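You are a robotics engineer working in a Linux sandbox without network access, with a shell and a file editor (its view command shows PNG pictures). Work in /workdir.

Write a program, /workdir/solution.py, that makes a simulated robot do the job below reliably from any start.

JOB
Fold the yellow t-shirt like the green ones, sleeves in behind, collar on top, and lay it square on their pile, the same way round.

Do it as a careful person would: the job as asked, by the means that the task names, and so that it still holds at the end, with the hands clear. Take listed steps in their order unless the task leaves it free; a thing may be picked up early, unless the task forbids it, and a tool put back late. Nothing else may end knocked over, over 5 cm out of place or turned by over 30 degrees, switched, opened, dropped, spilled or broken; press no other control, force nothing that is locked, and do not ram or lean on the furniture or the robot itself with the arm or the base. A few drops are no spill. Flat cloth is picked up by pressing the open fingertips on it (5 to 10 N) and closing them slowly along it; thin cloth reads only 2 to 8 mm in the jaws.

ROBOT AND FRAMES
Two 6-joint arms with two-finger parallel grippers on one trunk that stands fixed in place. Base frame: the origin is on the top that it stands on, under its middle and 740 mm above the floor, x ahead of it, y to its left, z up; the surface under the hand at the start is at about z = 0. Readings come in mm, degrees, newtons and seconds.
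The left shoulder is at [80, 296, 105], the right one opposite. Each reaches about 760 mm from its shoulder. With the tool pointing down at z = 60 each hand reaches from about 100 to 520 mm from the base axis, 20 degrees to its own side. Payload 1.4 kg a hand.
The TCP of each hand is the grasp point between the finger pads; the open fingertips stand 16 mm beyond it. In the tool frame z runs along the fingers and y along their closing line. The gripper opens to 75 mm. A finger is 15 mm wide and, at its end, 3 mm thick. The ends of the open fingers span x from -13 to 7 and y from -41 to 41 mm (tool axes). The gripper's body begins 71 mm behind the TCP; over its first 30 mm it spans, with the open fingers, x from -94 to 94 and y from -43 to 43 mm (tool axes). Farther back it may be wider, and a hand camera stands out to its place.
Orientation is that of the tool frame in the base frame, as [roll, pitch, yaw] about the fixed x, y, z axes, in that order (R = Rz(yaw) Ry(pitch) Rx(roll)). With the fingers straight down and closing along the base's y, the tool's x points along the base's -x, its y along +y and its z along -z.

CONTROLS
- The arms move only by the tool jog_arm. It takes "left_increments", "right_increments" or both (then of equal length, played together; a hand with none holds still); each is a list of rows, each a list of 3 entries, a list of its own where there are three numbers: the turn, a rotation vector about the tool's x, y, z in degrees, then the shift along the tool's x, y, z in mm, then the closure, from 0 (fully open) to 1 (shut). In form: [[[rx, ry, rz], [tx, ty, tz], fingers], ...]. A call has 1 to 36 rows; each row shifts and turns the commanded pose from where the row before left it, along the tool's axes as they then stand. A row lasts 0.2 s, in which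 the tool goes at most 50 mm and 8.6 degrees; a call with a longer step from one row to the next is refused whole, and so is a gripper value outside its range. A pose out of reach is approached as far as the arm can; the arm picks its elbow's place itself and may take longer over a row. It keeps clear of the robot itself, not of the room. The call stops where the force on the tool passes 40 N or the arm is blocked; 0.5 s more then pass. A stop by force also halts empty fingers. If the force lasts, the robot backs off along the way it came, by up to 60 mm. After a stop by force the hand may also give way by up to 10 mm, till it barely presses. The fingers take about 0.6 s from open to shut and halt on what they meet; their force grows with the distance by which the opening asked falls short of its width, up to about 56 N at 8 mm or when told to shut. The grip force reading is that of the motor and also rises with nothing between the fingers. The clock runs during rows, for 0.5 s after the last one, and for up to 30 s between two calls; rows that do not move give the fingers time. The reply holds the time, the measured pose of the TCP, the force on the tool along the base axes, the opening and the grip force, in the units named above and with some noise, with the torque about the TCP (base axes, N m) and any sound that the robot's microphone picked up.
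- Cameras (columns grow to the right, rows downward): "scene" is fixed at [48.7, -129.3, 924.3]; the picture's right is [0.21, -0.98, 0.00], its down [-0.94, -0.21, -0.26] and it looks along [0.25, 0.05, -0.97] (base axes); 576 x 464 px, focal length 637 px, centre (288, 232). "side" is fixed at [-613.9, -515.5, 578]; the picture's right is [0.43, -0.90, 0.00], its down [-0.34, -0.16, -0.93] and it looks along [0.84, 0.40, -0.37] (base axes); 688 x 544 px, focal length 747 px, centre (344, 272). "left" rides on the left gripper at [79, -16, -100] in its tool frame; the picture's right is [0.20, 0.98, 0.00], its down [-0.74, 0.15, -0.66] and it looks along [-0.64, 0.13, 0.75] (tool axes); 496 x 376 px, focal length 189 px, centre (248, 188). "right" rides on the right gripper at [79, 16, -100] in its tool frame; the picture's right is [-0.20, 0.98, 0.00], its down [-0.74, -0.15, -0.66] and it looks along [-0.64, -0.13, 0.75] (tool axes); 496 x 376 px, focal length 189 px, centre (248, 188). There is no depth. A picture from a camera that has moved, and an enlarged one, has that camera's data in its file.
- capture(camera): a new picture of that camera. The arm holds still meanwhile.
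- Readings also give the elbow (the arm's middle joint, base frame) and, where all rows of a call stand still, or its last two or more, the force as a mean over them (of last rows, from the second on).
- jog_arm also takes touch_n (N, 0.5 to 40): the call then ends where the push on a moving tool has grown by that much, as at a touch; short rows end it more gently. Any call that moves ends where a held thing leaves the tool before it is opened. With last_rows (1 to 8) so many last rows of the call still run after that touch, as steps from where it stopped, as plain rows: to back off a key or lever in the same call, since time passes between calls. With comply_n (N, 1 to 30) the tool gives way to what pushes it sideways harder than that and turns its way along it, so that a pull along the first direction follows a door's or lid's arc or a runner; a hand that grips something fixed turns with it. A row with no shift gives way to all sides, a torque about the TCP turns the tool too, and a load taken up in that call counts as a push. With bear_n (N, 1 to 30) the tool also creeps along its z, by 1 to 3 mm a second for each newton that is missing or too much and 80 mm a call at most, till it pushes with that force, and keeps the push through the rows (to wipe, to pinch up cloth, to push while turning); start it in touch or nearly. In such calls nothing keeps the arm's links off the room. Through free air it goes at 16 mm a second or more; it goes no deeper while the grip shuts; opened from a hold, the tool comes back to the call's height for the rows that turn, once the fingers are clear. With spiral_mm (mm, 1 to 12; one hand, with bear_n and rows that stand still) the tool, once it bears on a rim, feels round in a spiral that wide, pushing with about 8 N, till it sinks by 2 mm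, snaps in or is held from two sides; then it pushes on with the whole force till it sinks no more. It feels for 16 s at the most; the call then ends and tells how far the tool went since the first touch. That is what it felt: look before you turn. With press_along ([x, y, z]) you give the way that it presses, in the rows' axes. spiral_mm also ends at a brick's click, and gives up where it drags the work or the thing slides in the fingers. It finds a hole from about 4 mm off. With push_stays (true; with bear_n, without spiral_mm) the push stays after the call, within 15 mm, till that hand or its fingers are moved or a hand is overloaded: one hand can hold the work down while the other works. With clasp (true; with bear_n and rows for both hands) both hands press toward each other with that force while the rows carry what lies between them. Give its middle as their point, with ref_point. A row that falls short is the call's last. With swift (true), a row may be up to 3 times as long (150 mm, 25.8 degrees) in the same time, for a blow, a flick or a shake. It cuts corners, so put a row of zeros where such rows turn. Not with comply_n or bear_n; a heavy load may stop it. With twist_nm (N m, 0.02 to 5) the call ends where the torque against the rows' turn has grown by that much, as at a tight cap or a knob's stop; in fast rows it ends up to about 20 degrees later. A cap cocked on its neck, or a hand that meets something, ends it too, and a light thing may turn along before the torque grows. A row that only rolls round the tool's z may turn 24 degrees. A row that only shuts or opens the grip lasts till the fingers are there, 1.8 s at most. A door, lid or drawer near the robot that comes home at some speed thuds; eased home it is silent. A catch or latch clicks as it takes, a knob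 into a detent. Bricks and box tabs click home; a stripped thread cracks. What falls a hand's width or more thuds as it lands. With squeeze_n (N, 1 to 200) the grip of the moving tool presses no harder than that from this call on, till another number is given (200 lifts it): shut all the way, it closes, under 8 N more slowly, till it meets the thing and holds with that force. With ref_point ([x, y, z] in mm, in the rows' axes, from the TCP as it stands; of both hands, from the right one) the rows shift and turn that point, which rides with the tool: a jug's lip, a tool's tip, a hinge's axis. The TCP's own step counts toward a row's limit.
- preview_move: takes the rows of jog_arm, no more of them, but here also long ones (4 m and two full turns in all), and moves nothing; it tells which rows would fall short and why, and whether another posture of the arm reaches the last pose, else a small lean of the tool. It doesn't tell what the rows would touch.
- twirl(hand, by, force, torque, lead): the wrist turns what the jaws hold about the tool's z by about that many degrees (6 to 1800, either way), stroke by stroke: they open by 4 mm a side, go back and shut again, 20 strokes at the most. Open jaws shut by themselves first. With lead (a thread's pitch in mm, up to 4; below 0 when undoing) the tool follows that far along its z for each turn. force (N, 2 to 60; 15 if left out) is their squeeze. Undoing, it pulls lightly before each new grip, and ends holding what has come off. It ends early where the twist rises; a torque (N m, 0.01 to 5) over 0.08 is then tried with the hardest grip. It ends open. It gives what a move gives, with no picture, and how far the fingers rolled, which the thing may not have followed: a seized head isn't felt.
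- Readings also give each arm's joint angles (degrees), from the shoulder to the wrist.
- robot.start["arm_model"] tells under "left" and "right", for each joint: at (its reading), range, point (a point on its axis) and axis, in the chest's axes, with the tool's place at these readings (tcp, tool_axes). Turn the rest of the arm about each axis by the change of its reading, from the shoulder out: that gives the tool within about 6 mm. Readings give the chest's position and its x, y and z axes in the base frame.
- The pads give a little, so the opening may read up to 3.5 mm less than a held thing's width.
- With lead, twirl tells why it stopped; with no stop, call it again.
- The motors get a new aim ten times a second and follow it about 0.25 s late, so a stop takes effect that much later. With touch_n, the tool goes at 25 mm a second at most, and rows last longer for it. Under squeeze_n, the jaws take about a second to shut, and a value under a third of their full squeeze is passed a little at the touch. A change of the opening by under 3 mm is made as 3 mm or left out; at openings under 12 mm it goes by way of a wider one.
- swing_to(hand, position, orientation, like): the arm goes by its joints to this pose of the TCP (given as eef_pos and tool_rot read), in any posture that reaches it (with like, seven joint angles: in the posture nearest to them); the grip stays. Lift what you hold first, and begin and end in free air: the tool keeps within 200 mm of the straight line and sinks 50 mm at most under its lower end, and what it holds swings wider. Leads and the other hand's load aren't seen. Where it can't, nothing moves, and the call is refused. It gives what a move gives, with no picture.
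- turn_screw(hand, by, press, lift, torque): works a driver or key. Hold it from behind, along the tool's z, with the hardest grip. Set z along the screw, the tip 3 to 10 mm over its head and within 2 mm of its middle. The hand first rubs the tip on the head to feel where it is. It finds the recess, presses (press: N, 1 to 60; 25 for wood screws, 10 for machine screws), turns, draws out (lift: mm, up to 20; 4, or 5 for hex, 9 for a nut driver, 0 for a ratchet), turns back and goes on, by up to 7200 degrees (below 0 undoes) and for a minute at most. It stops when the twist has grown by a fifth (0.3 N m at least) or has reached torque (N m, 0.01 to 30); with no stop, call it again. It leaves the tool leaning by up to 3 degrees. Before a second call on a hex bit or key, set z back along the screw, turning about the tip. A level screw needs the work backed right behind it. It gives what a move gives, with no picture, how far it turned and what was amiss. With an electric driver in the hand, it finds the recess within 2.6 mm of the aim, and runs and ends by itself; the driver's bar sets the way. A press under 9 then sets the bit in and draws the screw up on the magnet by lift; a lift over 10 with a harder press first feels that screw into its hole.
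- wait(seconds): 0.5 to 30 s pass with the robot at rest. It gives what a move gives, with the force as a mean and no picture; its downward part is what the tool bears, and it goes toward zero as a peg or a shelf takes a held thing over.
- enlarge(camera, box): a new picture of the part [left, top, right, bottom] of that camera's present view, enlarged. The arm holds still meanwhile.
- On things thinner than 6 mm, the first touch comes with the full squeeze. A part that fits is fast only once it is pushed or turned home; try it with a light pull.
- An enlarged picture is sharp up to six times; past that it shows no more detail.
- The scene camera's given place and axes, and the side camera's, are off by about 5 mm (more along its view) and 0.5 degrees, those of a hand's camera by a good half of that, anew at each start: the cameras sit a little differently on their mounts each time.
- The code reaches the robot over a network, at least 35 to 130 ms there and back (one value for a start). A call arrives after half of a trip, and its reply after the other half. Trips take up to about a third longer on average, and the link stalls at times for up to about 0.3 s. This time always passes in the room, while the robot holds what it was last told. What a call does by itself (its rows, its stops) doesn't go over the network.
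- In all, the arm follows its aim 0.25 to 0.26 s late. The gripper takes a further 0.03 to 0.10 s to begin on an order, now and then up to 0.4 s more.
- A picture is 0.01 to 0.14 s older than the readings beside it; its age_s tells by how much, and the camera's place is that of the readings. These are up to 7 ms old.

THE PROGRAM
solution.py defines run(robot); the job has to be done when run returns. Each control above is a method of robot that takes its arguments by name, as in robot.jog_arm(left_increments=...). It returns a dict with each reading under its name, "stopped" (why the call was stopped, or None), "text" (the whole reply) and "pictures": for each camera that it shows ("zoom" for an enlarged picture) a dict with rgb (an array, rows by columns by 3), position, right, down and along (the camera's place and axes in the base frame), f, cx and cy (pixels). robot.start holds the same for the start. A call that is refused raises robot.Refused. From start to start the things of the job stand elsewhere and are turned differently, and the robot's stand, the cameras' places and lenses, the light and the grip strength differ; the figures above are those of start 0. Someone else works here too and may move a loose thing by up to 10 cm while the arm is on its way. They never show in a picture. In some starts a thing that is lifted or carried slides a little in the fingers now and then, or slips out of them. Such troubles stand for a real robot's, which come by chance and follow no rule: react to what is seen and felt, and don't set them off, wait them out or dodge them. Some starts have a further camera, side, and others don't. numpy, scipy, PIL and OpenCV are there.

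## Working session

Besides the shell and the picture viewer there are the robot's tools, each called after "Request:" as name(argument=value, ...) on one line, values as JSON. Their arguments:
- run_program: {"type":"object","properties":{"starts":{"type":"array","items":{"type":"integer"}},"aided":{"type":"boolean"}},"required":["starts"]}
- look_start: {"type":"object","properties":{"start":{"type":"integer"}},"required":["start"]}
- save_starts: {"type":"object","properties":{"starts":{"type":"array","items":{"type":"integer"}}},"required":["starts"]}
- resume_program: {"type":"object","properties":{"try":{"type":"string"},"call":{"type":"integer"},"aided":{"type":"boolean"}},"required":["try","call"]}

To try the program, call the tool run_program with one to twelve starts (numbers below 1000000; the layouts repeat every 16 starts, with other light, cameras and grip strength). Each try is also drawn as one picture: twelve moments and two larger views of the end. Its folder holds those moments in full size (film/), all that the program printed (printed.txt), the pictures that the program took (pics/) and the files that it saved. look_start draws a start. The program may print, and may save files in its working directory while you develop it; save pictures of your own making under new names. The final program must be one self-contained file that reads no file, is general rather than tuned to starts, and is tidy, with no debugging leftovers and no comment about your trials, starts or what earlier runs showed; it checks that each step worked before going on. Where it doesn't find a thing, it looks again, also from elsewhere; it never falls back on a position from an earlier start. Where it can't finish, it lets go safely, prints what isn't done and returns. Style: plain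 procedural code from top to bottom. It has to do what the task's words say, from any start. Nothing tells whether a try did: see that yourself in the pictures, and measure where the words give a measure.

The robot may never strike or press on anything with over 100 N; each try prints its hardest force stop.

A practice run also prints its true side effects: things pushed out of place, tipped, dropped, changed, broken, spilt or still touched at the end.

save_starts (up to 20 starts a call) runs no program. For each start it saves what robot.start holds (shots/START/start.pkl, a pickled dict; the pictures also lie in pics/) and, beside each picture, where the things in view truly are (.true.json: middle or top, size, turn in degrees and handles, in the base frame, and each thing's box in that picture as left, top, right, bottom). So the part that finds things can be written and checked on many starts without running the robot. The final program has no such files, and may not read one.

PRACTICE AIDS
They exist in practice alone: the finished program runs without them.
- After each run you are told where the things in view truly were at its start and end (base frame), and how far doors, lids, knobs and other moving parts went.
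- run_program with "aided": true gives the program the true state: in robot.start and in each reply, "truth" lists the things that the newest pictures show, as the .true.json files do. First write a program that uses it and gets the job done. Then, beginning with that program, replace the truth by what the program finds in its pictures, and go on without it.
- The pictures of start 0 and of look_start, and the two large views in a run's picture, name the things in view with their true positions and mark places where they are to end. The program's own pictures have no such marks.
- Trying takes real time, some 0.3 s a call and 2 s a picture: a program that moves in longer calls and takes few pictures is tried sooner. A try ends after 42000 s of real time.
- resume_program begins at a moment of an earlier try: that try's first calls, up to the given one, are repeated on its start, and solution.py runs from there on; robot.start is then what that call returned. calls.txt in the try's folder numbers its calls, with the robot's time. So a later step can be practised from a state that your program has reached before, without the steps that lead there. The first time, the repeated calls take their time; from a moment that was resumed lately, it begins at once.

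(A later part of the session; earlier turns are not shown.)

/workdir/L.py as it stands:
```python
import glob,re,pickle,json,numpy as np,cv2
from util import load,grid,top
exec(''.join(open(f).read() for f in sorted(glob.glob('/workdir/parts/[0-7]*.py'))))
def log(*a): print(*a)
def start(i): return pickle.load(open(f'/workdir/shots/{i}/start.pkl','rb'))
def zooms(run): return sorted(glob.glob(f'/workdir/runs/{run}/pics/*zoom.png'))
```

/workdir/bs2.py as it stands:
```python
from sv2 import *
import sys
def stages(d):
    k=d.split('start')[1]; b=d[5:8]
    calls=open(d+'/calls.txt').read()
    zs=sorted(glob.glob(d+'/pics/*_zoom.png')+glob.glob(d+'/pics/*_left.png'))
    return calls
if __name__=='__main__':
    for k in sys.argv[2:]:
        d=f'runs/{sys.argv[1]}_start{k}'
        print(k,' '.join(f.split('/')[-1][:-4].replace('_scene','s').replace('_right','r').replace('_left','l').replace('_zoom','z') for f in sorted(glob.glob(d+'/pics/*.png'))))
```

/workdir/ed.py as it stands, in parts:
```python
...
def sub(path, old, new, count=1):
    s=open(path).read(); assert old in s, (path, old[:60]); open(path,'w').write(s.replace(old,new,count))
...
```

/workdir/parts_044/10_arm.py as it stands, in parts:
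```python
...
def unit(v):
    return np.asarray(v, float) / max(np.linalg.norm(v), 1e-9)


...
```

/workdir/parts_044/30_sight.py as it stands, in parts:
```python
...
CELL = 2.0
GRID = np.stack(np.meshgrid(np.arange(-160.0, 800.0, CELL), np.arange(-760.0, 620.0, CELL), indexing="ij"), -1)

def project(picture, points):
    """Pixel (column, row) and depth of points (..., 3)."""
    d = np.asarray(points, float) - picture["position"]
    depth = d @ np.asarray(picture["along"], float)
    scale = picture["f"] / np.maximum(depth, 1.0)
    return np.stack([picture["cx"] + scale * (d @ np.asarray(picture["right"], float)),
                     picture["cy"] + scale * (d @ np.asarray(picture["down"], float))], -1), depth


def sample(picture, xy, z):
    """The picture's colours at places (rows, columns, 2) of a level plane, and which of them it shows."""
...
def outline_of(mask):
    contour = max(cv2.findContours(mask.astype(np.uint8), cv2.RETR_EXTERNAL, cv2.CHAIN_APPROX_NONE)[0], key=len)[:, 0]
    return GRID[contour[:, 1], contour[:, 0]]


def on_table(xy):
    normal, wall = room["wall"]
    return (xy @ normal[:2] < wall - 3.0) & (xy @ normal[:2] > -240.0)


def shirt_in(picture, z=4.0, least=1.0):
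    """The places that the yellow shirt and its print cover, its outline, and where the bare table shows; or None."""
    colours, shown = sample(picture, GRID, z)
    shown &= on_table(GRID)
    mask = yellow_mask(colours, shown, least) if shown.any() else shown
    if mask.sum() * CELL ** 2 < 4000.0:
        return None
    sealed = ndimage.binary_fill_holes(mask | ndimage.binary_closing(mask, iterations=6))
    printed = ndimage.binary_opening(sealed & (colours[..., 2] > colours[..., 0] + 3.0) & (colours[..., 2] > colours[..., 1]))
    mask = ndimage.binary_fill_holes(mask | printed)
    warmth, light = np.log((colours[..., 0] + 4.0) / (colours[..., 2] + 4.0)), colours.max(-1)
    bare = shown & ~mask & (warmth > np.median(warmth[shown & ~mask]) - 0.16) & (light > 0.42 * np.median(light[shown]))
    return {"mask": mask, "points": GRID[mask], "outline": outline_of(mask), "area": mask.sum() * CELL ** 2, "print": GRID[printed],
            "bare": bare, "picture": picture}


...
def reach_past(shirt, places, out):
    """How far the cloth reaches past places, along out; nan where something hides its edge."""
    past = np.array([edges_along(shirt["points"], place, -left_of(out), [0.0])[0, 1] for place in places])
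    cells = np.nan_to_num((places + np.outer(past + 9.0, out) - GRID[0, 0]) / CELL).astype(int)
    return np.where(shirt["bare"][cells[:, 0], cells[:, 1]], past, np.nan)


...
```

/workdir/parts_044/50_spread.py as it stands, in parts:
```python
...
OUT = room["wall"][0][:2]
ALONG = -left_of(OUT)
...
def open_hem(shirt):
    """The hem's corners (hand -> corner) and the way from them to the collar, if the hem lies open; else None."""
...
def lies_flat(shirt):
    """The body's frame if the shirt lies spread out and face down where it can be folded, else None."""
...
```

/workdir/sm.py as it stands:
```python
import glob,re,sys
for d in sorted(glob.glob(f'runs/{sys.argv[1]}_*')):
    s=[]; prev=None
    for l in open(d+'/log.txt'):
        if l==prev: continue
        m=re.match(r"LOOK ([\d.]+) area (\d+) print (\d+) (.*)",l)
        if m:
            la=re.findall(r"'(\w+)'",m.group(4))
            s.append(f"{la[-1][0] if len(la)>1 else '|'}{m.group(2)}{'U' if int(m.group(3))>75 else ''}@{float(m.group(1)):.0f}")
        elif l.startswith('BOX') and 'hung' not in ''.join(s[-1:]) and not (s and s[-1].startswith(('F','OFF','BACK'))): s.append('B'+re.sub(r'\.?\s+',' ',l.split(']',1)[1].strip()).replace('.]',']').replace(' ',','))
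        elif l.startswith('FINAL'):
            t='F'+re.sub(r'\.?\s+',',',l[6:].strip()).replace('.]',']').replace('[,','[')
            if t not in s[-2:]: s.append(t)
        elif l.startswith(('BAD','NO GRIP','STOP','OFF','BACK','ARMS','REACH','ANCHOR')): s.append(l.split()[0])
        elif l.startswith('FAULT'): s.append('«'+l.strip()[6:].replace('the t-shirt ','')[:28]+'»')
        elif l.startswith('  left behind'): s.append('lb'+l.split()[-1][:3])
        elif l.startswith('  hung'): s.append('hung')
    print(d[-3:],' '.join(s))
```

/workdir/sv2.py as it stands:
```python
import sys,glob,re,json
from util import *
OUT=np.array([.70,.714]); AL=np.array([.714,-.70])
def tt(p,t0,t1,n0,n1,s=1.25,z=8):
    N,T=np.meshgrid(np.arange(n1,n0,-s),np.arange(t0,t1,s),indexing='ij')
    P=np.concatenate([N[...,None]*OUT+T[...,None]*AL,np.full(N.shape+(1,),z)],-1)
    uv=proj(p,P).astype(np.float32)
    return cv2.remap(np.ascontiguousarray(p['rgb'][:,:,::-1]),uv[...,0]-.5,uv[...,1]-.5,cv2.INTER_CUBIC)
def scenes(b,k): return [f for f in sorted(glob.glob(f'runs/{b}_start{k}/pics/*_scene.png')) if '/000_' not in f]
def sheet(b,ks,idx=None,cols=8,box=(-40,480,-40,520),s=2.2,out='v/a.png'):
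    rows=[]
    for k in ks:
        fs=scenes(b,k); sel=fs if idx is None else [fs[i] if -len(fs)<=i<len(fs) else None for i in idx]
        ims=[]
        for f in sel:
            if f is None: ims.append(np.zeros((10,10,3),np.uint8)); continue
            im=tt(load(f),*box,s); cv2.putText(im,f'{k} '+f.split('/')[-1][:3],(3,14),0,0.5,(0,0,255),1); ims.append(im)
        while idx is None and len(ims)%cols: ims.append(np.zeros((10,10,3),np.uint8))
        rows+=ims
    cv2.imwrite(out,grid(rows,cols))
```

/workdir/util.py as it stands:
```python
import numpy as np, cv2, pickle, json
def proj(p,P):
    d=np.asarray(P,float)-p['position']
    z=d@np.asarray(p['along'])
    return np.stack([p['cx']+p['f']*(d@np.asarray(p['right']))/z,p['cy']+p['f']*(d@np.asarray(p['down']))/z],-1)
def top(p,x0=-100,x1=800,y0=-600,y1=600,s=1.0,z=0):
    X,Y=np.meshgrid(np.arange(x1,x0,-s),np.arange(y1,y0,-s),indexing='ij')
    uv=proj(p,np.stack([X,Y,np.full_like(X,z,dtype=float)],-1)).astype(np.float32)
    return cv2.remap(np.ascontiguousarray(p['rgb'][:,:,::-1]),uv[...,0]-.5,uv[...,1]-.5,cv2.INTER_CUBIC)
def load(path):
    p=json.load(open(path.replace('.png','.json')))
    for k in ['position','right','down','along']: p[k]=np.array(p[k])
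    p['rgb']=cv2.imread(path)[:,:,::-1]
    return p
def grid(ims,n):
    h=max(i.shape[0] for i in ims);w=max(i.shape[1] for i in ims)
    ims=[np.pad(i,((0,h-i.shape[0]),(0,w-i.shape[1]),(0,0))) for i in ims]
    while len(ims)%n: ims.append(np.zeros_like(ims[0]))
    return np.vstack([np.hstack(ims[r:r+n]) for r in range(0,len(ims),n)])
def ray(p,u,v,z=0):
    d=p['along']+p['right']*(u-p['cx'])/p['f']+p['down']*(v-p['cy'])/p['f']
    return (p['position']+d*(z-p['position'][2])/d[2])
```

```bash
cd /workdir; cat > tq.py <<'E'
# tq.py RUN: truth in table coordinates
from L import *
import sys,json
F=np.array([ALONG,OUT]); prev=None
for l in open(f'runs/{sys.argv[1]}/log.txt'):
    if l.startswith('   truth'):
        t=json.loads(l[9:]); s=str([[*(F@p[:2]).round().astype(int).tolist(),int(p[2])] for p in t[0]+[t[1]]]).replace(' ','')+f' open {t[2]} top {t[3]}'
        if s!=prev: print('      ',s)
        prev=s
    elif l.startswith(tuple(sys.argv[2:]) or ('LOOK','STRIP','HALF','BOX','  raised','  hung','  laid','FINAL','  lifted')): print(l.strip()[:150])
E
python tq.py 044_start140; python fin.py 044 6 140 040S 049S 053S 056S 073S 075S 079S 094S 100S 119S 121z 122r
```

```text
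       [[272,2,2],[214,12,2],[251,-7,23],[284,71,2],[221,71,2]] open 0.21 top 78
LOOK 2.4 area 30 print 0 ['none']
       [[267,173,2],[307,150,13],[368,-31,10],[252,314,4],[212,81,5]] open 0.33 top 52
       [[158,390,8],[396,310,8],[355,117,1],[43,132,26],[199,167,2]] open 0.53 top 52
LOOK 42.9 area 78 print 0 ['none', 'diagonal']
       [[66,436,11],[347,427,8],[431,81,3],[-36,116,6],[197,22,5]] open 0.93 top 27
LOOK 62.8 area 139 print 0 ['none', 'diagonal', 'hem']
STRIP 62.8 -1.0 [152, 152, 151, 151, 152, 151, 153, 154, 158, 159, 160, 161, 183, 196, 214, 239, 230, 210, 174] 155.0
STRIP 62.8 1.0 [148, 148, 149, 149, 153, 155, 157, 157, 158, 158, 157, 158, 198, 207, 217, 229, 237, 215, 170] 154.0
       [[153,433,16],[348,428,8],[431,81,3],[192,115,52],[190,24,7]] open 0.76 top 52
       [[166,433,9],[349,429,8],[431,81,3],[225,116,42],[191,24,6]] open 0.72 top 42
       [[166,433,9],[349,429,8],[431,81,3],[244,115,39],[192,24,5]] open 0.7 top 42
       [[158,431,14],[349,429,8],[431,81,3],[258,112,21],[191,24,6]] open 0.72 top 40
STRIP 81.3 -1.0 [89, 88, 87, 87, 86, 86, 87, 85, 84, 85, 83, 84, 84, 83, 85, 84, 87, 85, 88] 5.0
STRIP 81.3 1.0 [149, 150, 150, 151, 153, 156, 157, 157, 158, 158, 157, 158, 198, 207, 217, 229, 237, 215, 170] 154.0
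       [[178,440,16],[286,428,16],[179,99,27],[262,117,13],[196,24,2]] open 0.5 top 48
       [[178,440,16],[291,429,16],[168,99,19],[261,118,13],[195,24,2]] open 0.49 top 49
       [[178,440,16],[277,434,16],[164,106,23],[264,116,13],[196,23,2]] open 0.5 top 48
STRIP 111.2 -1.0 [85, 85, 87, 87, 87, 86, 87, 85, 85, 87, 86, 86, 85, 85, 85, 84, 87, 85, 88] 5.0
STRIP 111.2 1.0 [90, 88, 88, 87, 89, 88, 90, 89, 89, 90, 89, 90, 89, 88, 89, 89, 90, 87, 80] 7.0
lifted 130.9 l [148,-57,201,20,1,-12] e[4,-2,1] gap 3.4 r [213,-137,187,29,34,79] e[0,-1,-13] gap 2.5
       [[160,336,16],[258,323,17],[238,116,80],[243,80,119],[190,19,183]] open 0.37 top 214
HALF 130.9 337 -11 [-290.    1.] [array([375., -88.]), array([395.,  76.])] [array([369., -57.]), array([371.,  43.])] [(np.float64(8.180886460042053)
       [[167,347,9],[260,329,12],[308,226,17],[195,288,5],[226,397,2]] open 0.29 top 49
BOX 144.6 [346.  52.] 35 [231. 193.] 0.96 11
       [[161,227,159],[226,214,145],[331,215,91],[197,236,91],[199,219,170]] open 0.12 top 200
raised 172.4 l [251,65,166,72,-4,-2] e[-3,-3,-9] gap 5.0 r [336,-28,161,34,55,-49] e[2,0,-14] gap 5.0
hung 176.3 l [354,-379,249,89,9,-5] e[6,7,9] gap 5.0 r [438,-459,237,39,51,-56] e[-7,6,-3] gap 5.0
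       [[545,-15,230],[606,-7,220],[672,-94,173],[587,-11,159],[573,-1,258]] open 0.1 top 278
       [[545,-15,230],[604,-7,219],[675,-94,175],[587,-14,158],[574,-1,257]] open 0.11 top 278
laid 180.4 l [487,-253,67,56,5,-79] e[4,-3,-17] gap 5.0 r [576,-331,63,18,17,-57] e[-5,2,-12] gap 5.0
       [[544,152,50],[609,156,50],[712,107,43],[589,78,46],[582,188,61]] open 0.28 top 92
       [[543,152,50],[609,156,50],[711,108,41],[589,78,46],[581,189,61]] open 0.28 top 92
       [[542,152,52],[609,156,49],[700,96,13],[589,78,46],[580,196,60]] open 0.29 top 83
BOX 188.7 [ 498. -340.] 51 [233. 202.] 0.97 10
FINAL [-0.  1.] 5 [233. 202.] green 0
BOX 188.7 [ 498. -340.] 51 [233. 202.] 0.97 10
FINAL [-0.  1.] 5 [233. 202.] green 0
BOX 188.7 [ 498. -340.] 51 [233. 202.] 0.97 10
FINAL [-0.  1.] 5 [233. 202.] green 0
```

View /workdir/v/a.png

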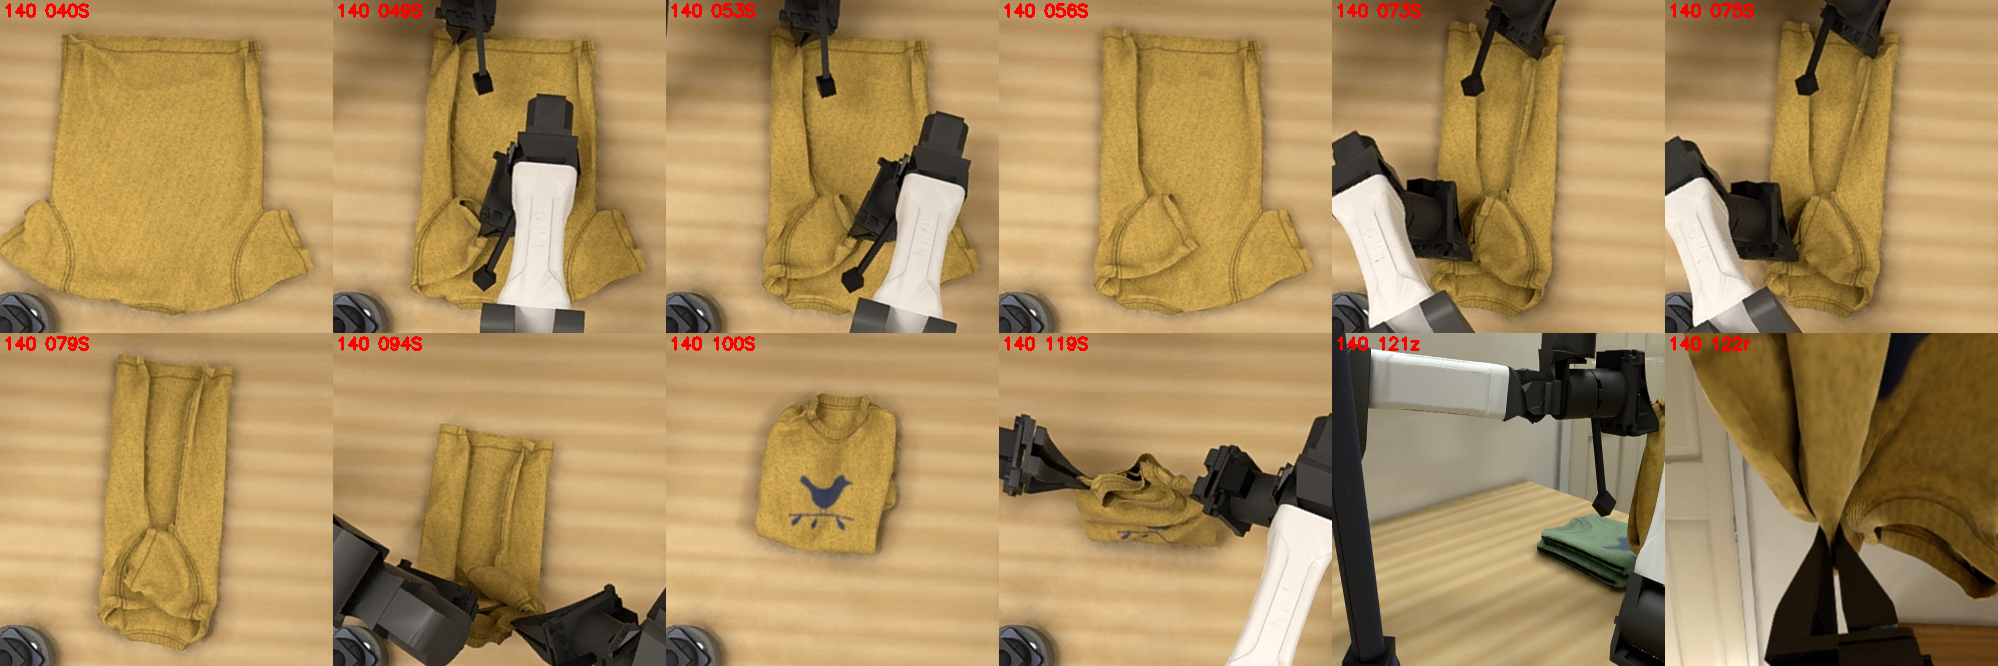

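```bash
cd /workdir; python - <<'E'
from L import *
ims=[]
for k in (128,130,133,137,142,143):
    d=f'runs/044_start{k}'
    z=sorted(glob.glob(d+'/pics/*zoom.png')); r=sorted(glob.glob(d+'/pics/*right.png')); l=sorted(glob.glob(d+'/pics/*left.png'))
    n=int(l[-1].split('/')[-1][:3])
    row=[z[-1] if z else l[-1], d+f'/pics/{n-1:03d}_right.png', l[-1], r[-1]]
    for i,f in enumerate(row):
        im=cv2.imread(f)
        if i==3: im=im[:240,90:410]
        ims.append(cv2.resize(im,(480,360)))
cv2.imwrite('v/a.png',grid(ims,4))
E
```

```text
(no output)
```

View /workdir/v/a.png

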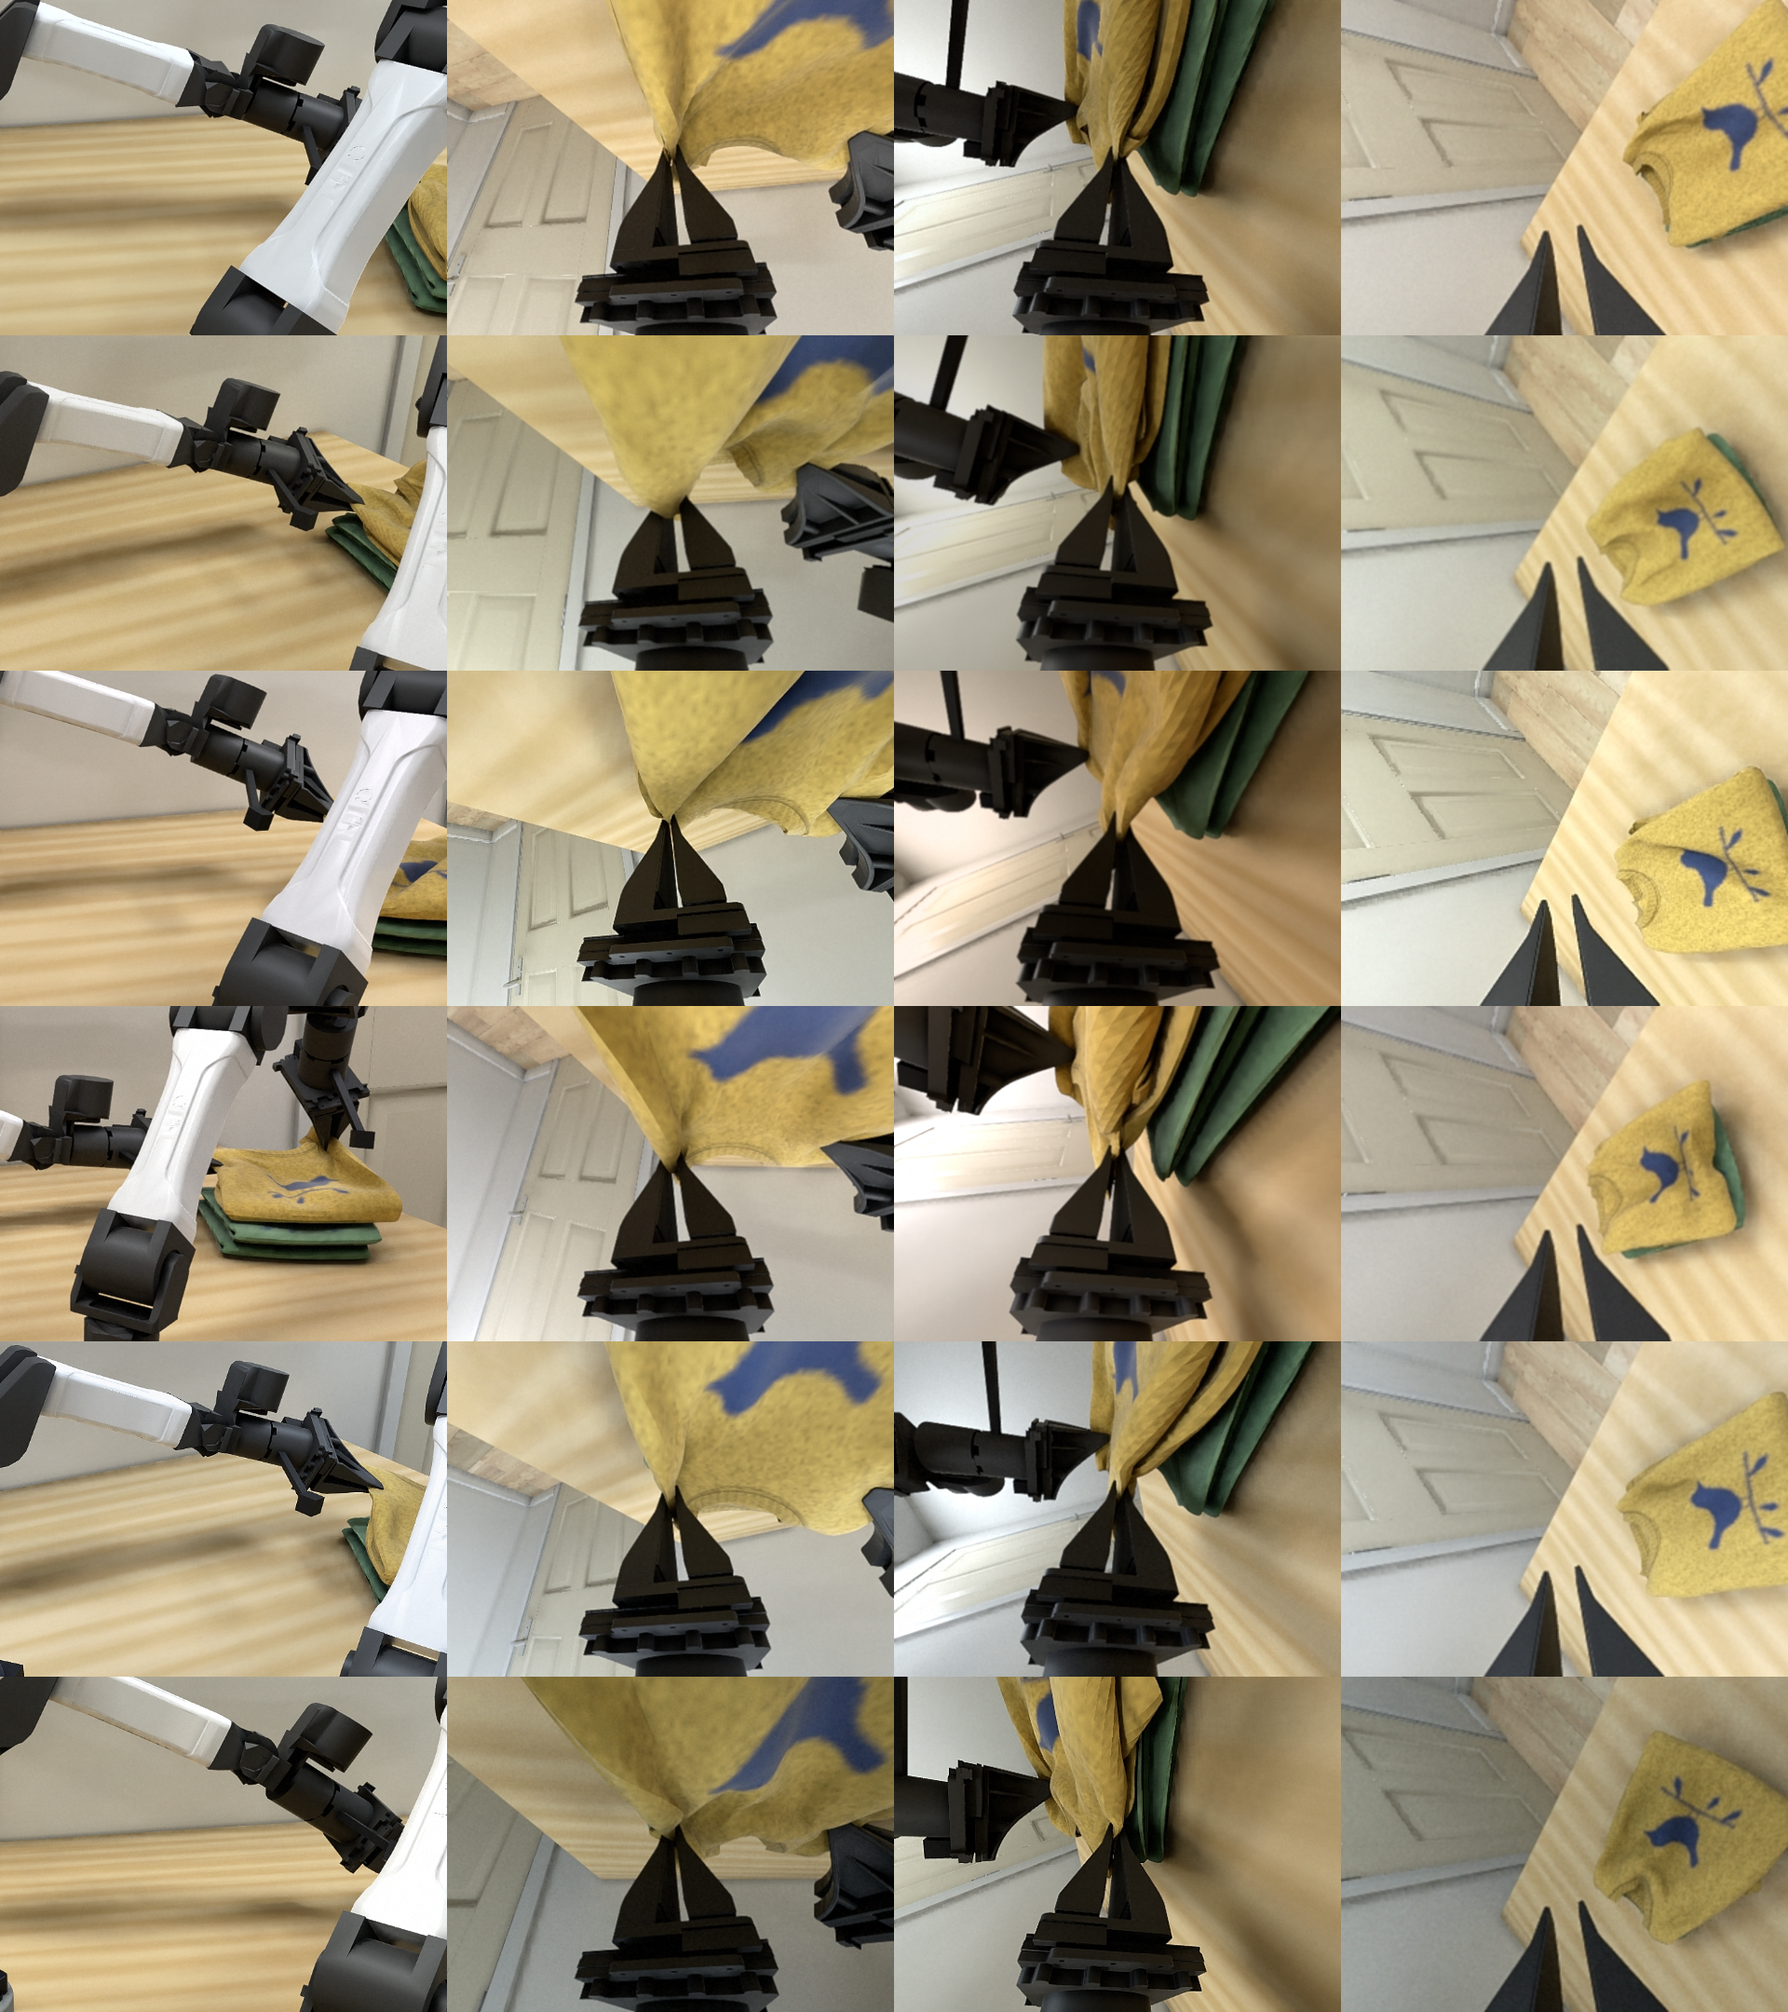

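```bash
cd /workdir; python - <<'E'
from L import *
import re,json
for k in (128,133,137,142,132,130,140,143):
    out=[]; pin=[]
    for l in open(f'runs/044_start{k}/log.txt'):
        if l.startswith('  holds'): out.append(l.strip()[6:]); on=True
        if l.startswith('  pinch'): pin.append(l)
        if l.startswith(('  raised','  hung','  laid')):
            v=[np.array(json.loads(x)) for x in re.findall(r'\[[-\d,]+\]',l)]
            u=unit(v[0][:2]-v[2][:2])
            if l.startswith('  raised'):
                p=[np.array(json.loads(re.findall(r'\[[-\d,]+\]',x)[0])) for x in pin[-2:]]
                out.append(f"pinched {np.linalg.norm((p[0]-p[1])[:2]):.0f} gaps {re.findall(r'gap ([\d.]+)',l)}")
            out.append(f"{l.split()[0]} {np.linalg.norm((v[0]-v[2])[:2]):.0f} lagL {v[1][:2]@u:.0f} lagR {-v[3][:2]@u:.0f}")
    print(k,' | '.join(out))
E
```

```text
128 left [46. 94.] 54 94 | right [  42. -102.] 54 101 | pinched 120 gaps ['4.6', '6.8'] | raised 142 lagL 0 lagR -0 | hung 140 lagL 1 lagR -3 | laid 143 lagL 2 lagR -6
133 left [72. 83.] 69 89 | right [ 23. -95.] 54 100 | pinched 123 gaps ['4.4', '3.3'] | raised 133 lagL -1 lagR 0 | hung 124 lagL 4 lagR -14 | laid 129 lagL 0 lagR -15
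137 left [58. 94.] 55 94 | right [ 54. -89.] 55 94 | pinched 110 gaps ['6.3', '6.9'] | raised 136 lagL -2 lagR 4 | hung 124 lagL -1 lagR -10 | laid 133 lagL 1 lagR -10
142 left [55. 85.] 56 92 | right [ 57. -90.] 56 91 | pinched 115 gaps ['4.5', '6.1'] | raised 128 lagL 0 lagR -4 | hung 125 lagL 2 lagR -8 | laid 128 lagL -1 lagR -9
132 left [44. 79.] 61 93 | right [ 21. -96.] 61 95 | pinched 101 gaps ['7.6', '3.8'] | raised 116 lagL -1 lagR 2 | hung 112 lagL 2 lagR -5 | laid 112 lagL 1 lagR -10
130 left [42. 99.] 57 99 | right [ 12. -83.] 57 101 | pinched 94 gaps ['6.2', '7.0'] | raised 118 lagL 1 lagR 5 | hung 100 lagL -1 lagR -9 | laid 111 lagL 4 lagR -4
140 left [38. 95.] 60 93 | right [ 43. -78.] 60 94 | pinched 105 gaps ['5.0', '5.0'] | raised 126 lagL -0 lagR 1 | hung 116 lagL 0 lagR -9 | laid 118 lagL -5 lagR -5
143 left [61. 97.] 58 99 | right [ 55. -94.] 56 100 | pinched 117 gaps ['5.2', '4.4'] | raised 132 lagL -2 lagR 4 | hung 125 lagL 1 lagR -8 | laid 132 lagL -1 lagR -2
```

```bash
cd /workdir; for b in 036 037 038 039; do python sm.py $b 2>/dev/null | grep -o "^[0-9t]* \|B[-0-9]*,[^ ]* \|lb[^ ]* \|hung F[^ ]*" | tr '\n' ' ' | sed 's/  */ /g; s/ \([0-9t][0-9]*\) /\n\1 /g'; echo; done | grep lb | cut -c1-220; python fin.py 044 6 132 $(python bs2.py 044 132 | tr ' ' '\n' | awk '$0>="090" && $0<="152"' | grep -v "^132$" | tail -12 | tr '\n' ' ')
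```

```text
t80 B39,[210,185],1.0,7 lb-21 hung F[14,4],11,[216,195]
t81 B42,[208,194],0.99,9 lb30. B41,[211,193],0.99,8 lb-26 B65,[211,191],0.95,13
t86 B40,[209,183],0.99,11 lb-11 B58,[140,178],0.84,10
t91 B45,[208,168],1.0,11 lb-40 hung F[-7,-1],4,[210,175]
t95 B47,[209,195],0.97,11 lb32. B63,[217,173],0.91,9 lb-21 
102 B43,[228,198],0.97,7 lb-8. hung F[-18,-25],1,[211,191],green,15
105 B45,[227,204],0.96,10 lb-18 B10,[217,205],0.96,10
109 t97 B38,[227,192],0.97,10 lb-41 hung F[10,-16],-5,[220,200],green,12
t99 B45,[222,192],0.99,11 lb-33 hung F[2,11],1,[219,203],green,0 
112 B47,[219,192],0.99,10 lb-49 hung F[-5,2],0,[222,195],green,0
113 B34,[220,238],0.95,11 B41,[222,200],0.97,12 lb-48 hung F[-0,-15],1,[215,204],green,0
114 B47,[209,187],0.97,11 lb-29 hung F[11,-14],-4,[207,193],green,17
117 B55,[213,184],0.97,14 lb-39 hung F[-5,-10],3,[213,199],green,0
119 B54,[213,184],0.98,11 lb-34 hung F[1,-7],-2,[214,196],green,0
120 B43,[217,202],0.97,11 lb-47 hung F[-15,-3],3,[202,191],green,10 B47,[222,220],0.96,13
122 B44,[220,193],0.98,9 lb-50 hung F[-3,1],2,[212,192],green,0
126 B45,[226,200],0.97,8 lb-31 hung F[-11,-10],4,[217,222],green,0
127 B39,[216,190],0.98,11 B42,[212,188],0.96,12 lb13. hung F[-23,7],-14,[204,195],green,30 B50,[217,203],0.97,15 lb-12 hung F[-5,-6],-1,[214,200],green,1 
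```

View /workdir/v/a.png

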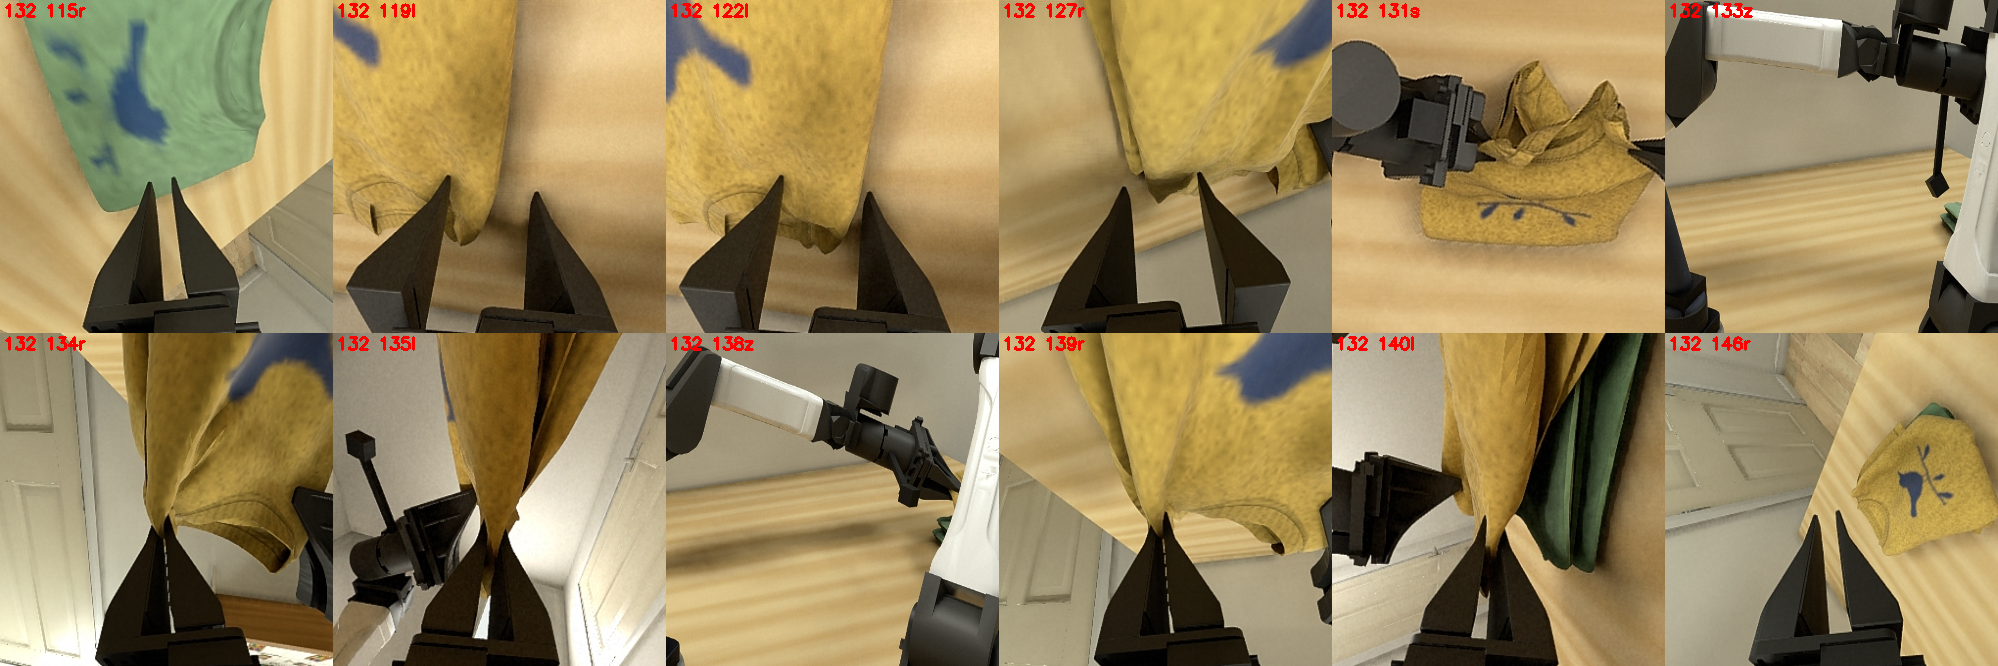

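```bash
cd /workdir; cat x_begin.py x_loose.py ed.py b.sh; diff -rq parts parts_044
```

```text
CAP = 9999.0
def begin(robot):
    last.update(robot.wait(seconds=0.5))
    for hand in SIDE:
        anchor(robot, hand)
    room["lenient"] = True
    room["scene error"] = scene_error(robot.capture(camera="scene")["pictures"]["scene"])
    try: room["side"] = robot.capture(camera="side")["pictures"]["side"]
    except Exception: pass
    axes, picture = axes_of("right", aim["right"])[0], robot.capture(camera="right")["pictures"]["right"]
    room["right lens"] = {**picture, "position": (np.asarray(picture["position"], float) - aim["right"][:3]) @ axes,
                          **{k: np.asarray(picture[k], float) @ axes for k in ("right", "down", "along")}}




def run(robot):
    get_ready(robot)
    shirt = look(robot)
    sides = spatial.ConvexHull(shirt["outline"]).equations
    depths = -(shirt["outline"] @ sides[:, :2].T + sides[:, 2])
    notch = np.argmax(depths.min(1))
    inward = -sides[np.argmin(depths[notch]), :2]
    xy = shirt["outline"][notch] + DEPTH * inward
    g = grips_for({"right": (xy, facing("right", xy) + 90.0, 45.0)}, ZZ)["right"]
    line = closing_line("right", g, inward)
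    g = changed(g, g[:2] + SHIFT * line)
    pinch(robot, {"right": g}, {"right": inward}, gap=GAP, clear=60.0, press=False)
    move(robot, {"right": [changed(aim["right"], z=150.0)]}, rest=2)
    r = robot.capture(camera="scene"); told(r); show("up", ["right"])
    for t in r["truth"]:
        if "yellow" in t["name"]: log("RES", last["right_finger_gap"], np.linalg.norm(np.array(t["own_corners"]) - measured("right")[:3], axis=1).round())
import re
def sub(path, old, new, count=1):
    s=open(path).read(); assert old in s, (path, old[:60]); open(path,'w').write(s.replace(old,new,count))
def subdef(path, name, new):
    s=open(path).read(); m=re.search(r'^def '+name+r'\(.*?(?=^def |^[A-Z_]+ = |^# ---|\Z)', s, re.S|re.M); assert m, name
    tail='\n\n' if m.end()<len(s) else ''
    open(path,'w').write(s[:m.start()]+(new.strip('\n')+'\n'+tail if new else '')+s[m.end():])
A,H,S,P,SP,F,ST,J=['parts/'+n+'.py' for n in '10_arm 20_hands 30_sight 40_pile 50_spread 60_fold 70_stack 80_job'.split()]
cat parts/*.py > solution.py
```

```bash
cd /workdir; python - <<'E'
from ed import *
sub(S,'''def shirt_in(picture, z=4.0, least=1.0):''','''def with_hidden_corners(mask, shown):
    """The mask with the corners that the picture's border cuts off: their two edges are carried on until they meet."""
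    outline, whole = outline_of(mask), mask.astype(np.uint8)
    cut = ndimage.binary_dilation(~shown, iterations=3)[cells_of(outline)]
    for first in np.flatnonzero(cut & ~np.roll(cut, 1)):
        count = np.argmin(np.roll(cut, -first))
        a, p, q, b = np.roll(outline, -first, axis=0)[np.array([-40, 0, count, count + 40]) % len(outline)]
        lengths = np.linalg.lstsq(np.stack([unit(p - a), unit(b - q)], 1), q - p, rcond=None)[0]
        if count > 5 and (0.0 < lengths).all() and (lengths < 170.0).all():
            cv2.fillConvexPoly(whole, np.transpose(cells_of(np.array([p, p + lengths[0] * unit(p - a), q]))[::-1]).astype(np.int32), 1)
    return ndimage.binary_fill_holes(whole)


def shirt_in(picture, z=4.0, least=1.0):''')
sub(S,'''    colours, shown = sample(picture, GRID, z)
    shown &= on_table(GRID)
    mask = yellow_mask''','''    colours, in_view = sample(picture, GRID, z)
    shown = in_view & on_table(GRID)
    mask = yellow_mask''')
sub(S,"    mask = ndimage.binary_fill_holes(mask | printed)\n","    mask = with_hidden_corners(ndimage.binary_fill_holes(mask | printed), in_view)\n")
sub(S,'''def project(picture, points):''','''def cells_of(places):
    """The rows and the columns of the grid at which places (n, 2) lie."""
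    return tuple(np.clip(np.rint(np.nan_to_num((places - GRID[0, 0]) / CELL)), 0, np.array(GRID.shape[:2]) - 1).astype(int).T)


def project(picture, points):''')
sub(S,'''    cells = np.nan_to_num((places + np.outer(past + 9.0, out) - GRID[0, 0]) / CELL).astype(int)
    return np.where(shirt["bare"][cells[:, 0], cells[:, 1]], past, np.nan)''','''    return np.where(shirt["bare"][cells_of(places + np.outer(past + 9.0, out))], past, np.nan)''')
E
python - <<'E'
from L import *
from sv2 import tt
ims=[]
for t in ('020','031','045','056','067','099','111','141','150'):
    p=load(f'runs/044_start134/pics/{t}_scene.png'); s=shirt_in(p)
    im=tt(p,-100,600,-130,570,700/330).copy()
    o=s['outline']; u=np.stack([(o@ALONG+100),(570-o@OUT)],1)*330/700
    cv2.polylines(im,[u.astype(np.int32)],True,(0,0,255),1); ims.append(im[:330,:330])
    print(t,round(s['area']/1e3),lies_flat(s) is not None, open_hem(s) is not None)
cv2.imwrite('v/a.png',grid(ims,5))
E
```

```text
020 105 False True
  flat 135 321 422 3.0 [217. 441.] 52
031 135 True True
045 121 False True
056 123 False True
067 127 False True
099 115 False False
111 94 False True
141 116 False True
150 125 False True
```

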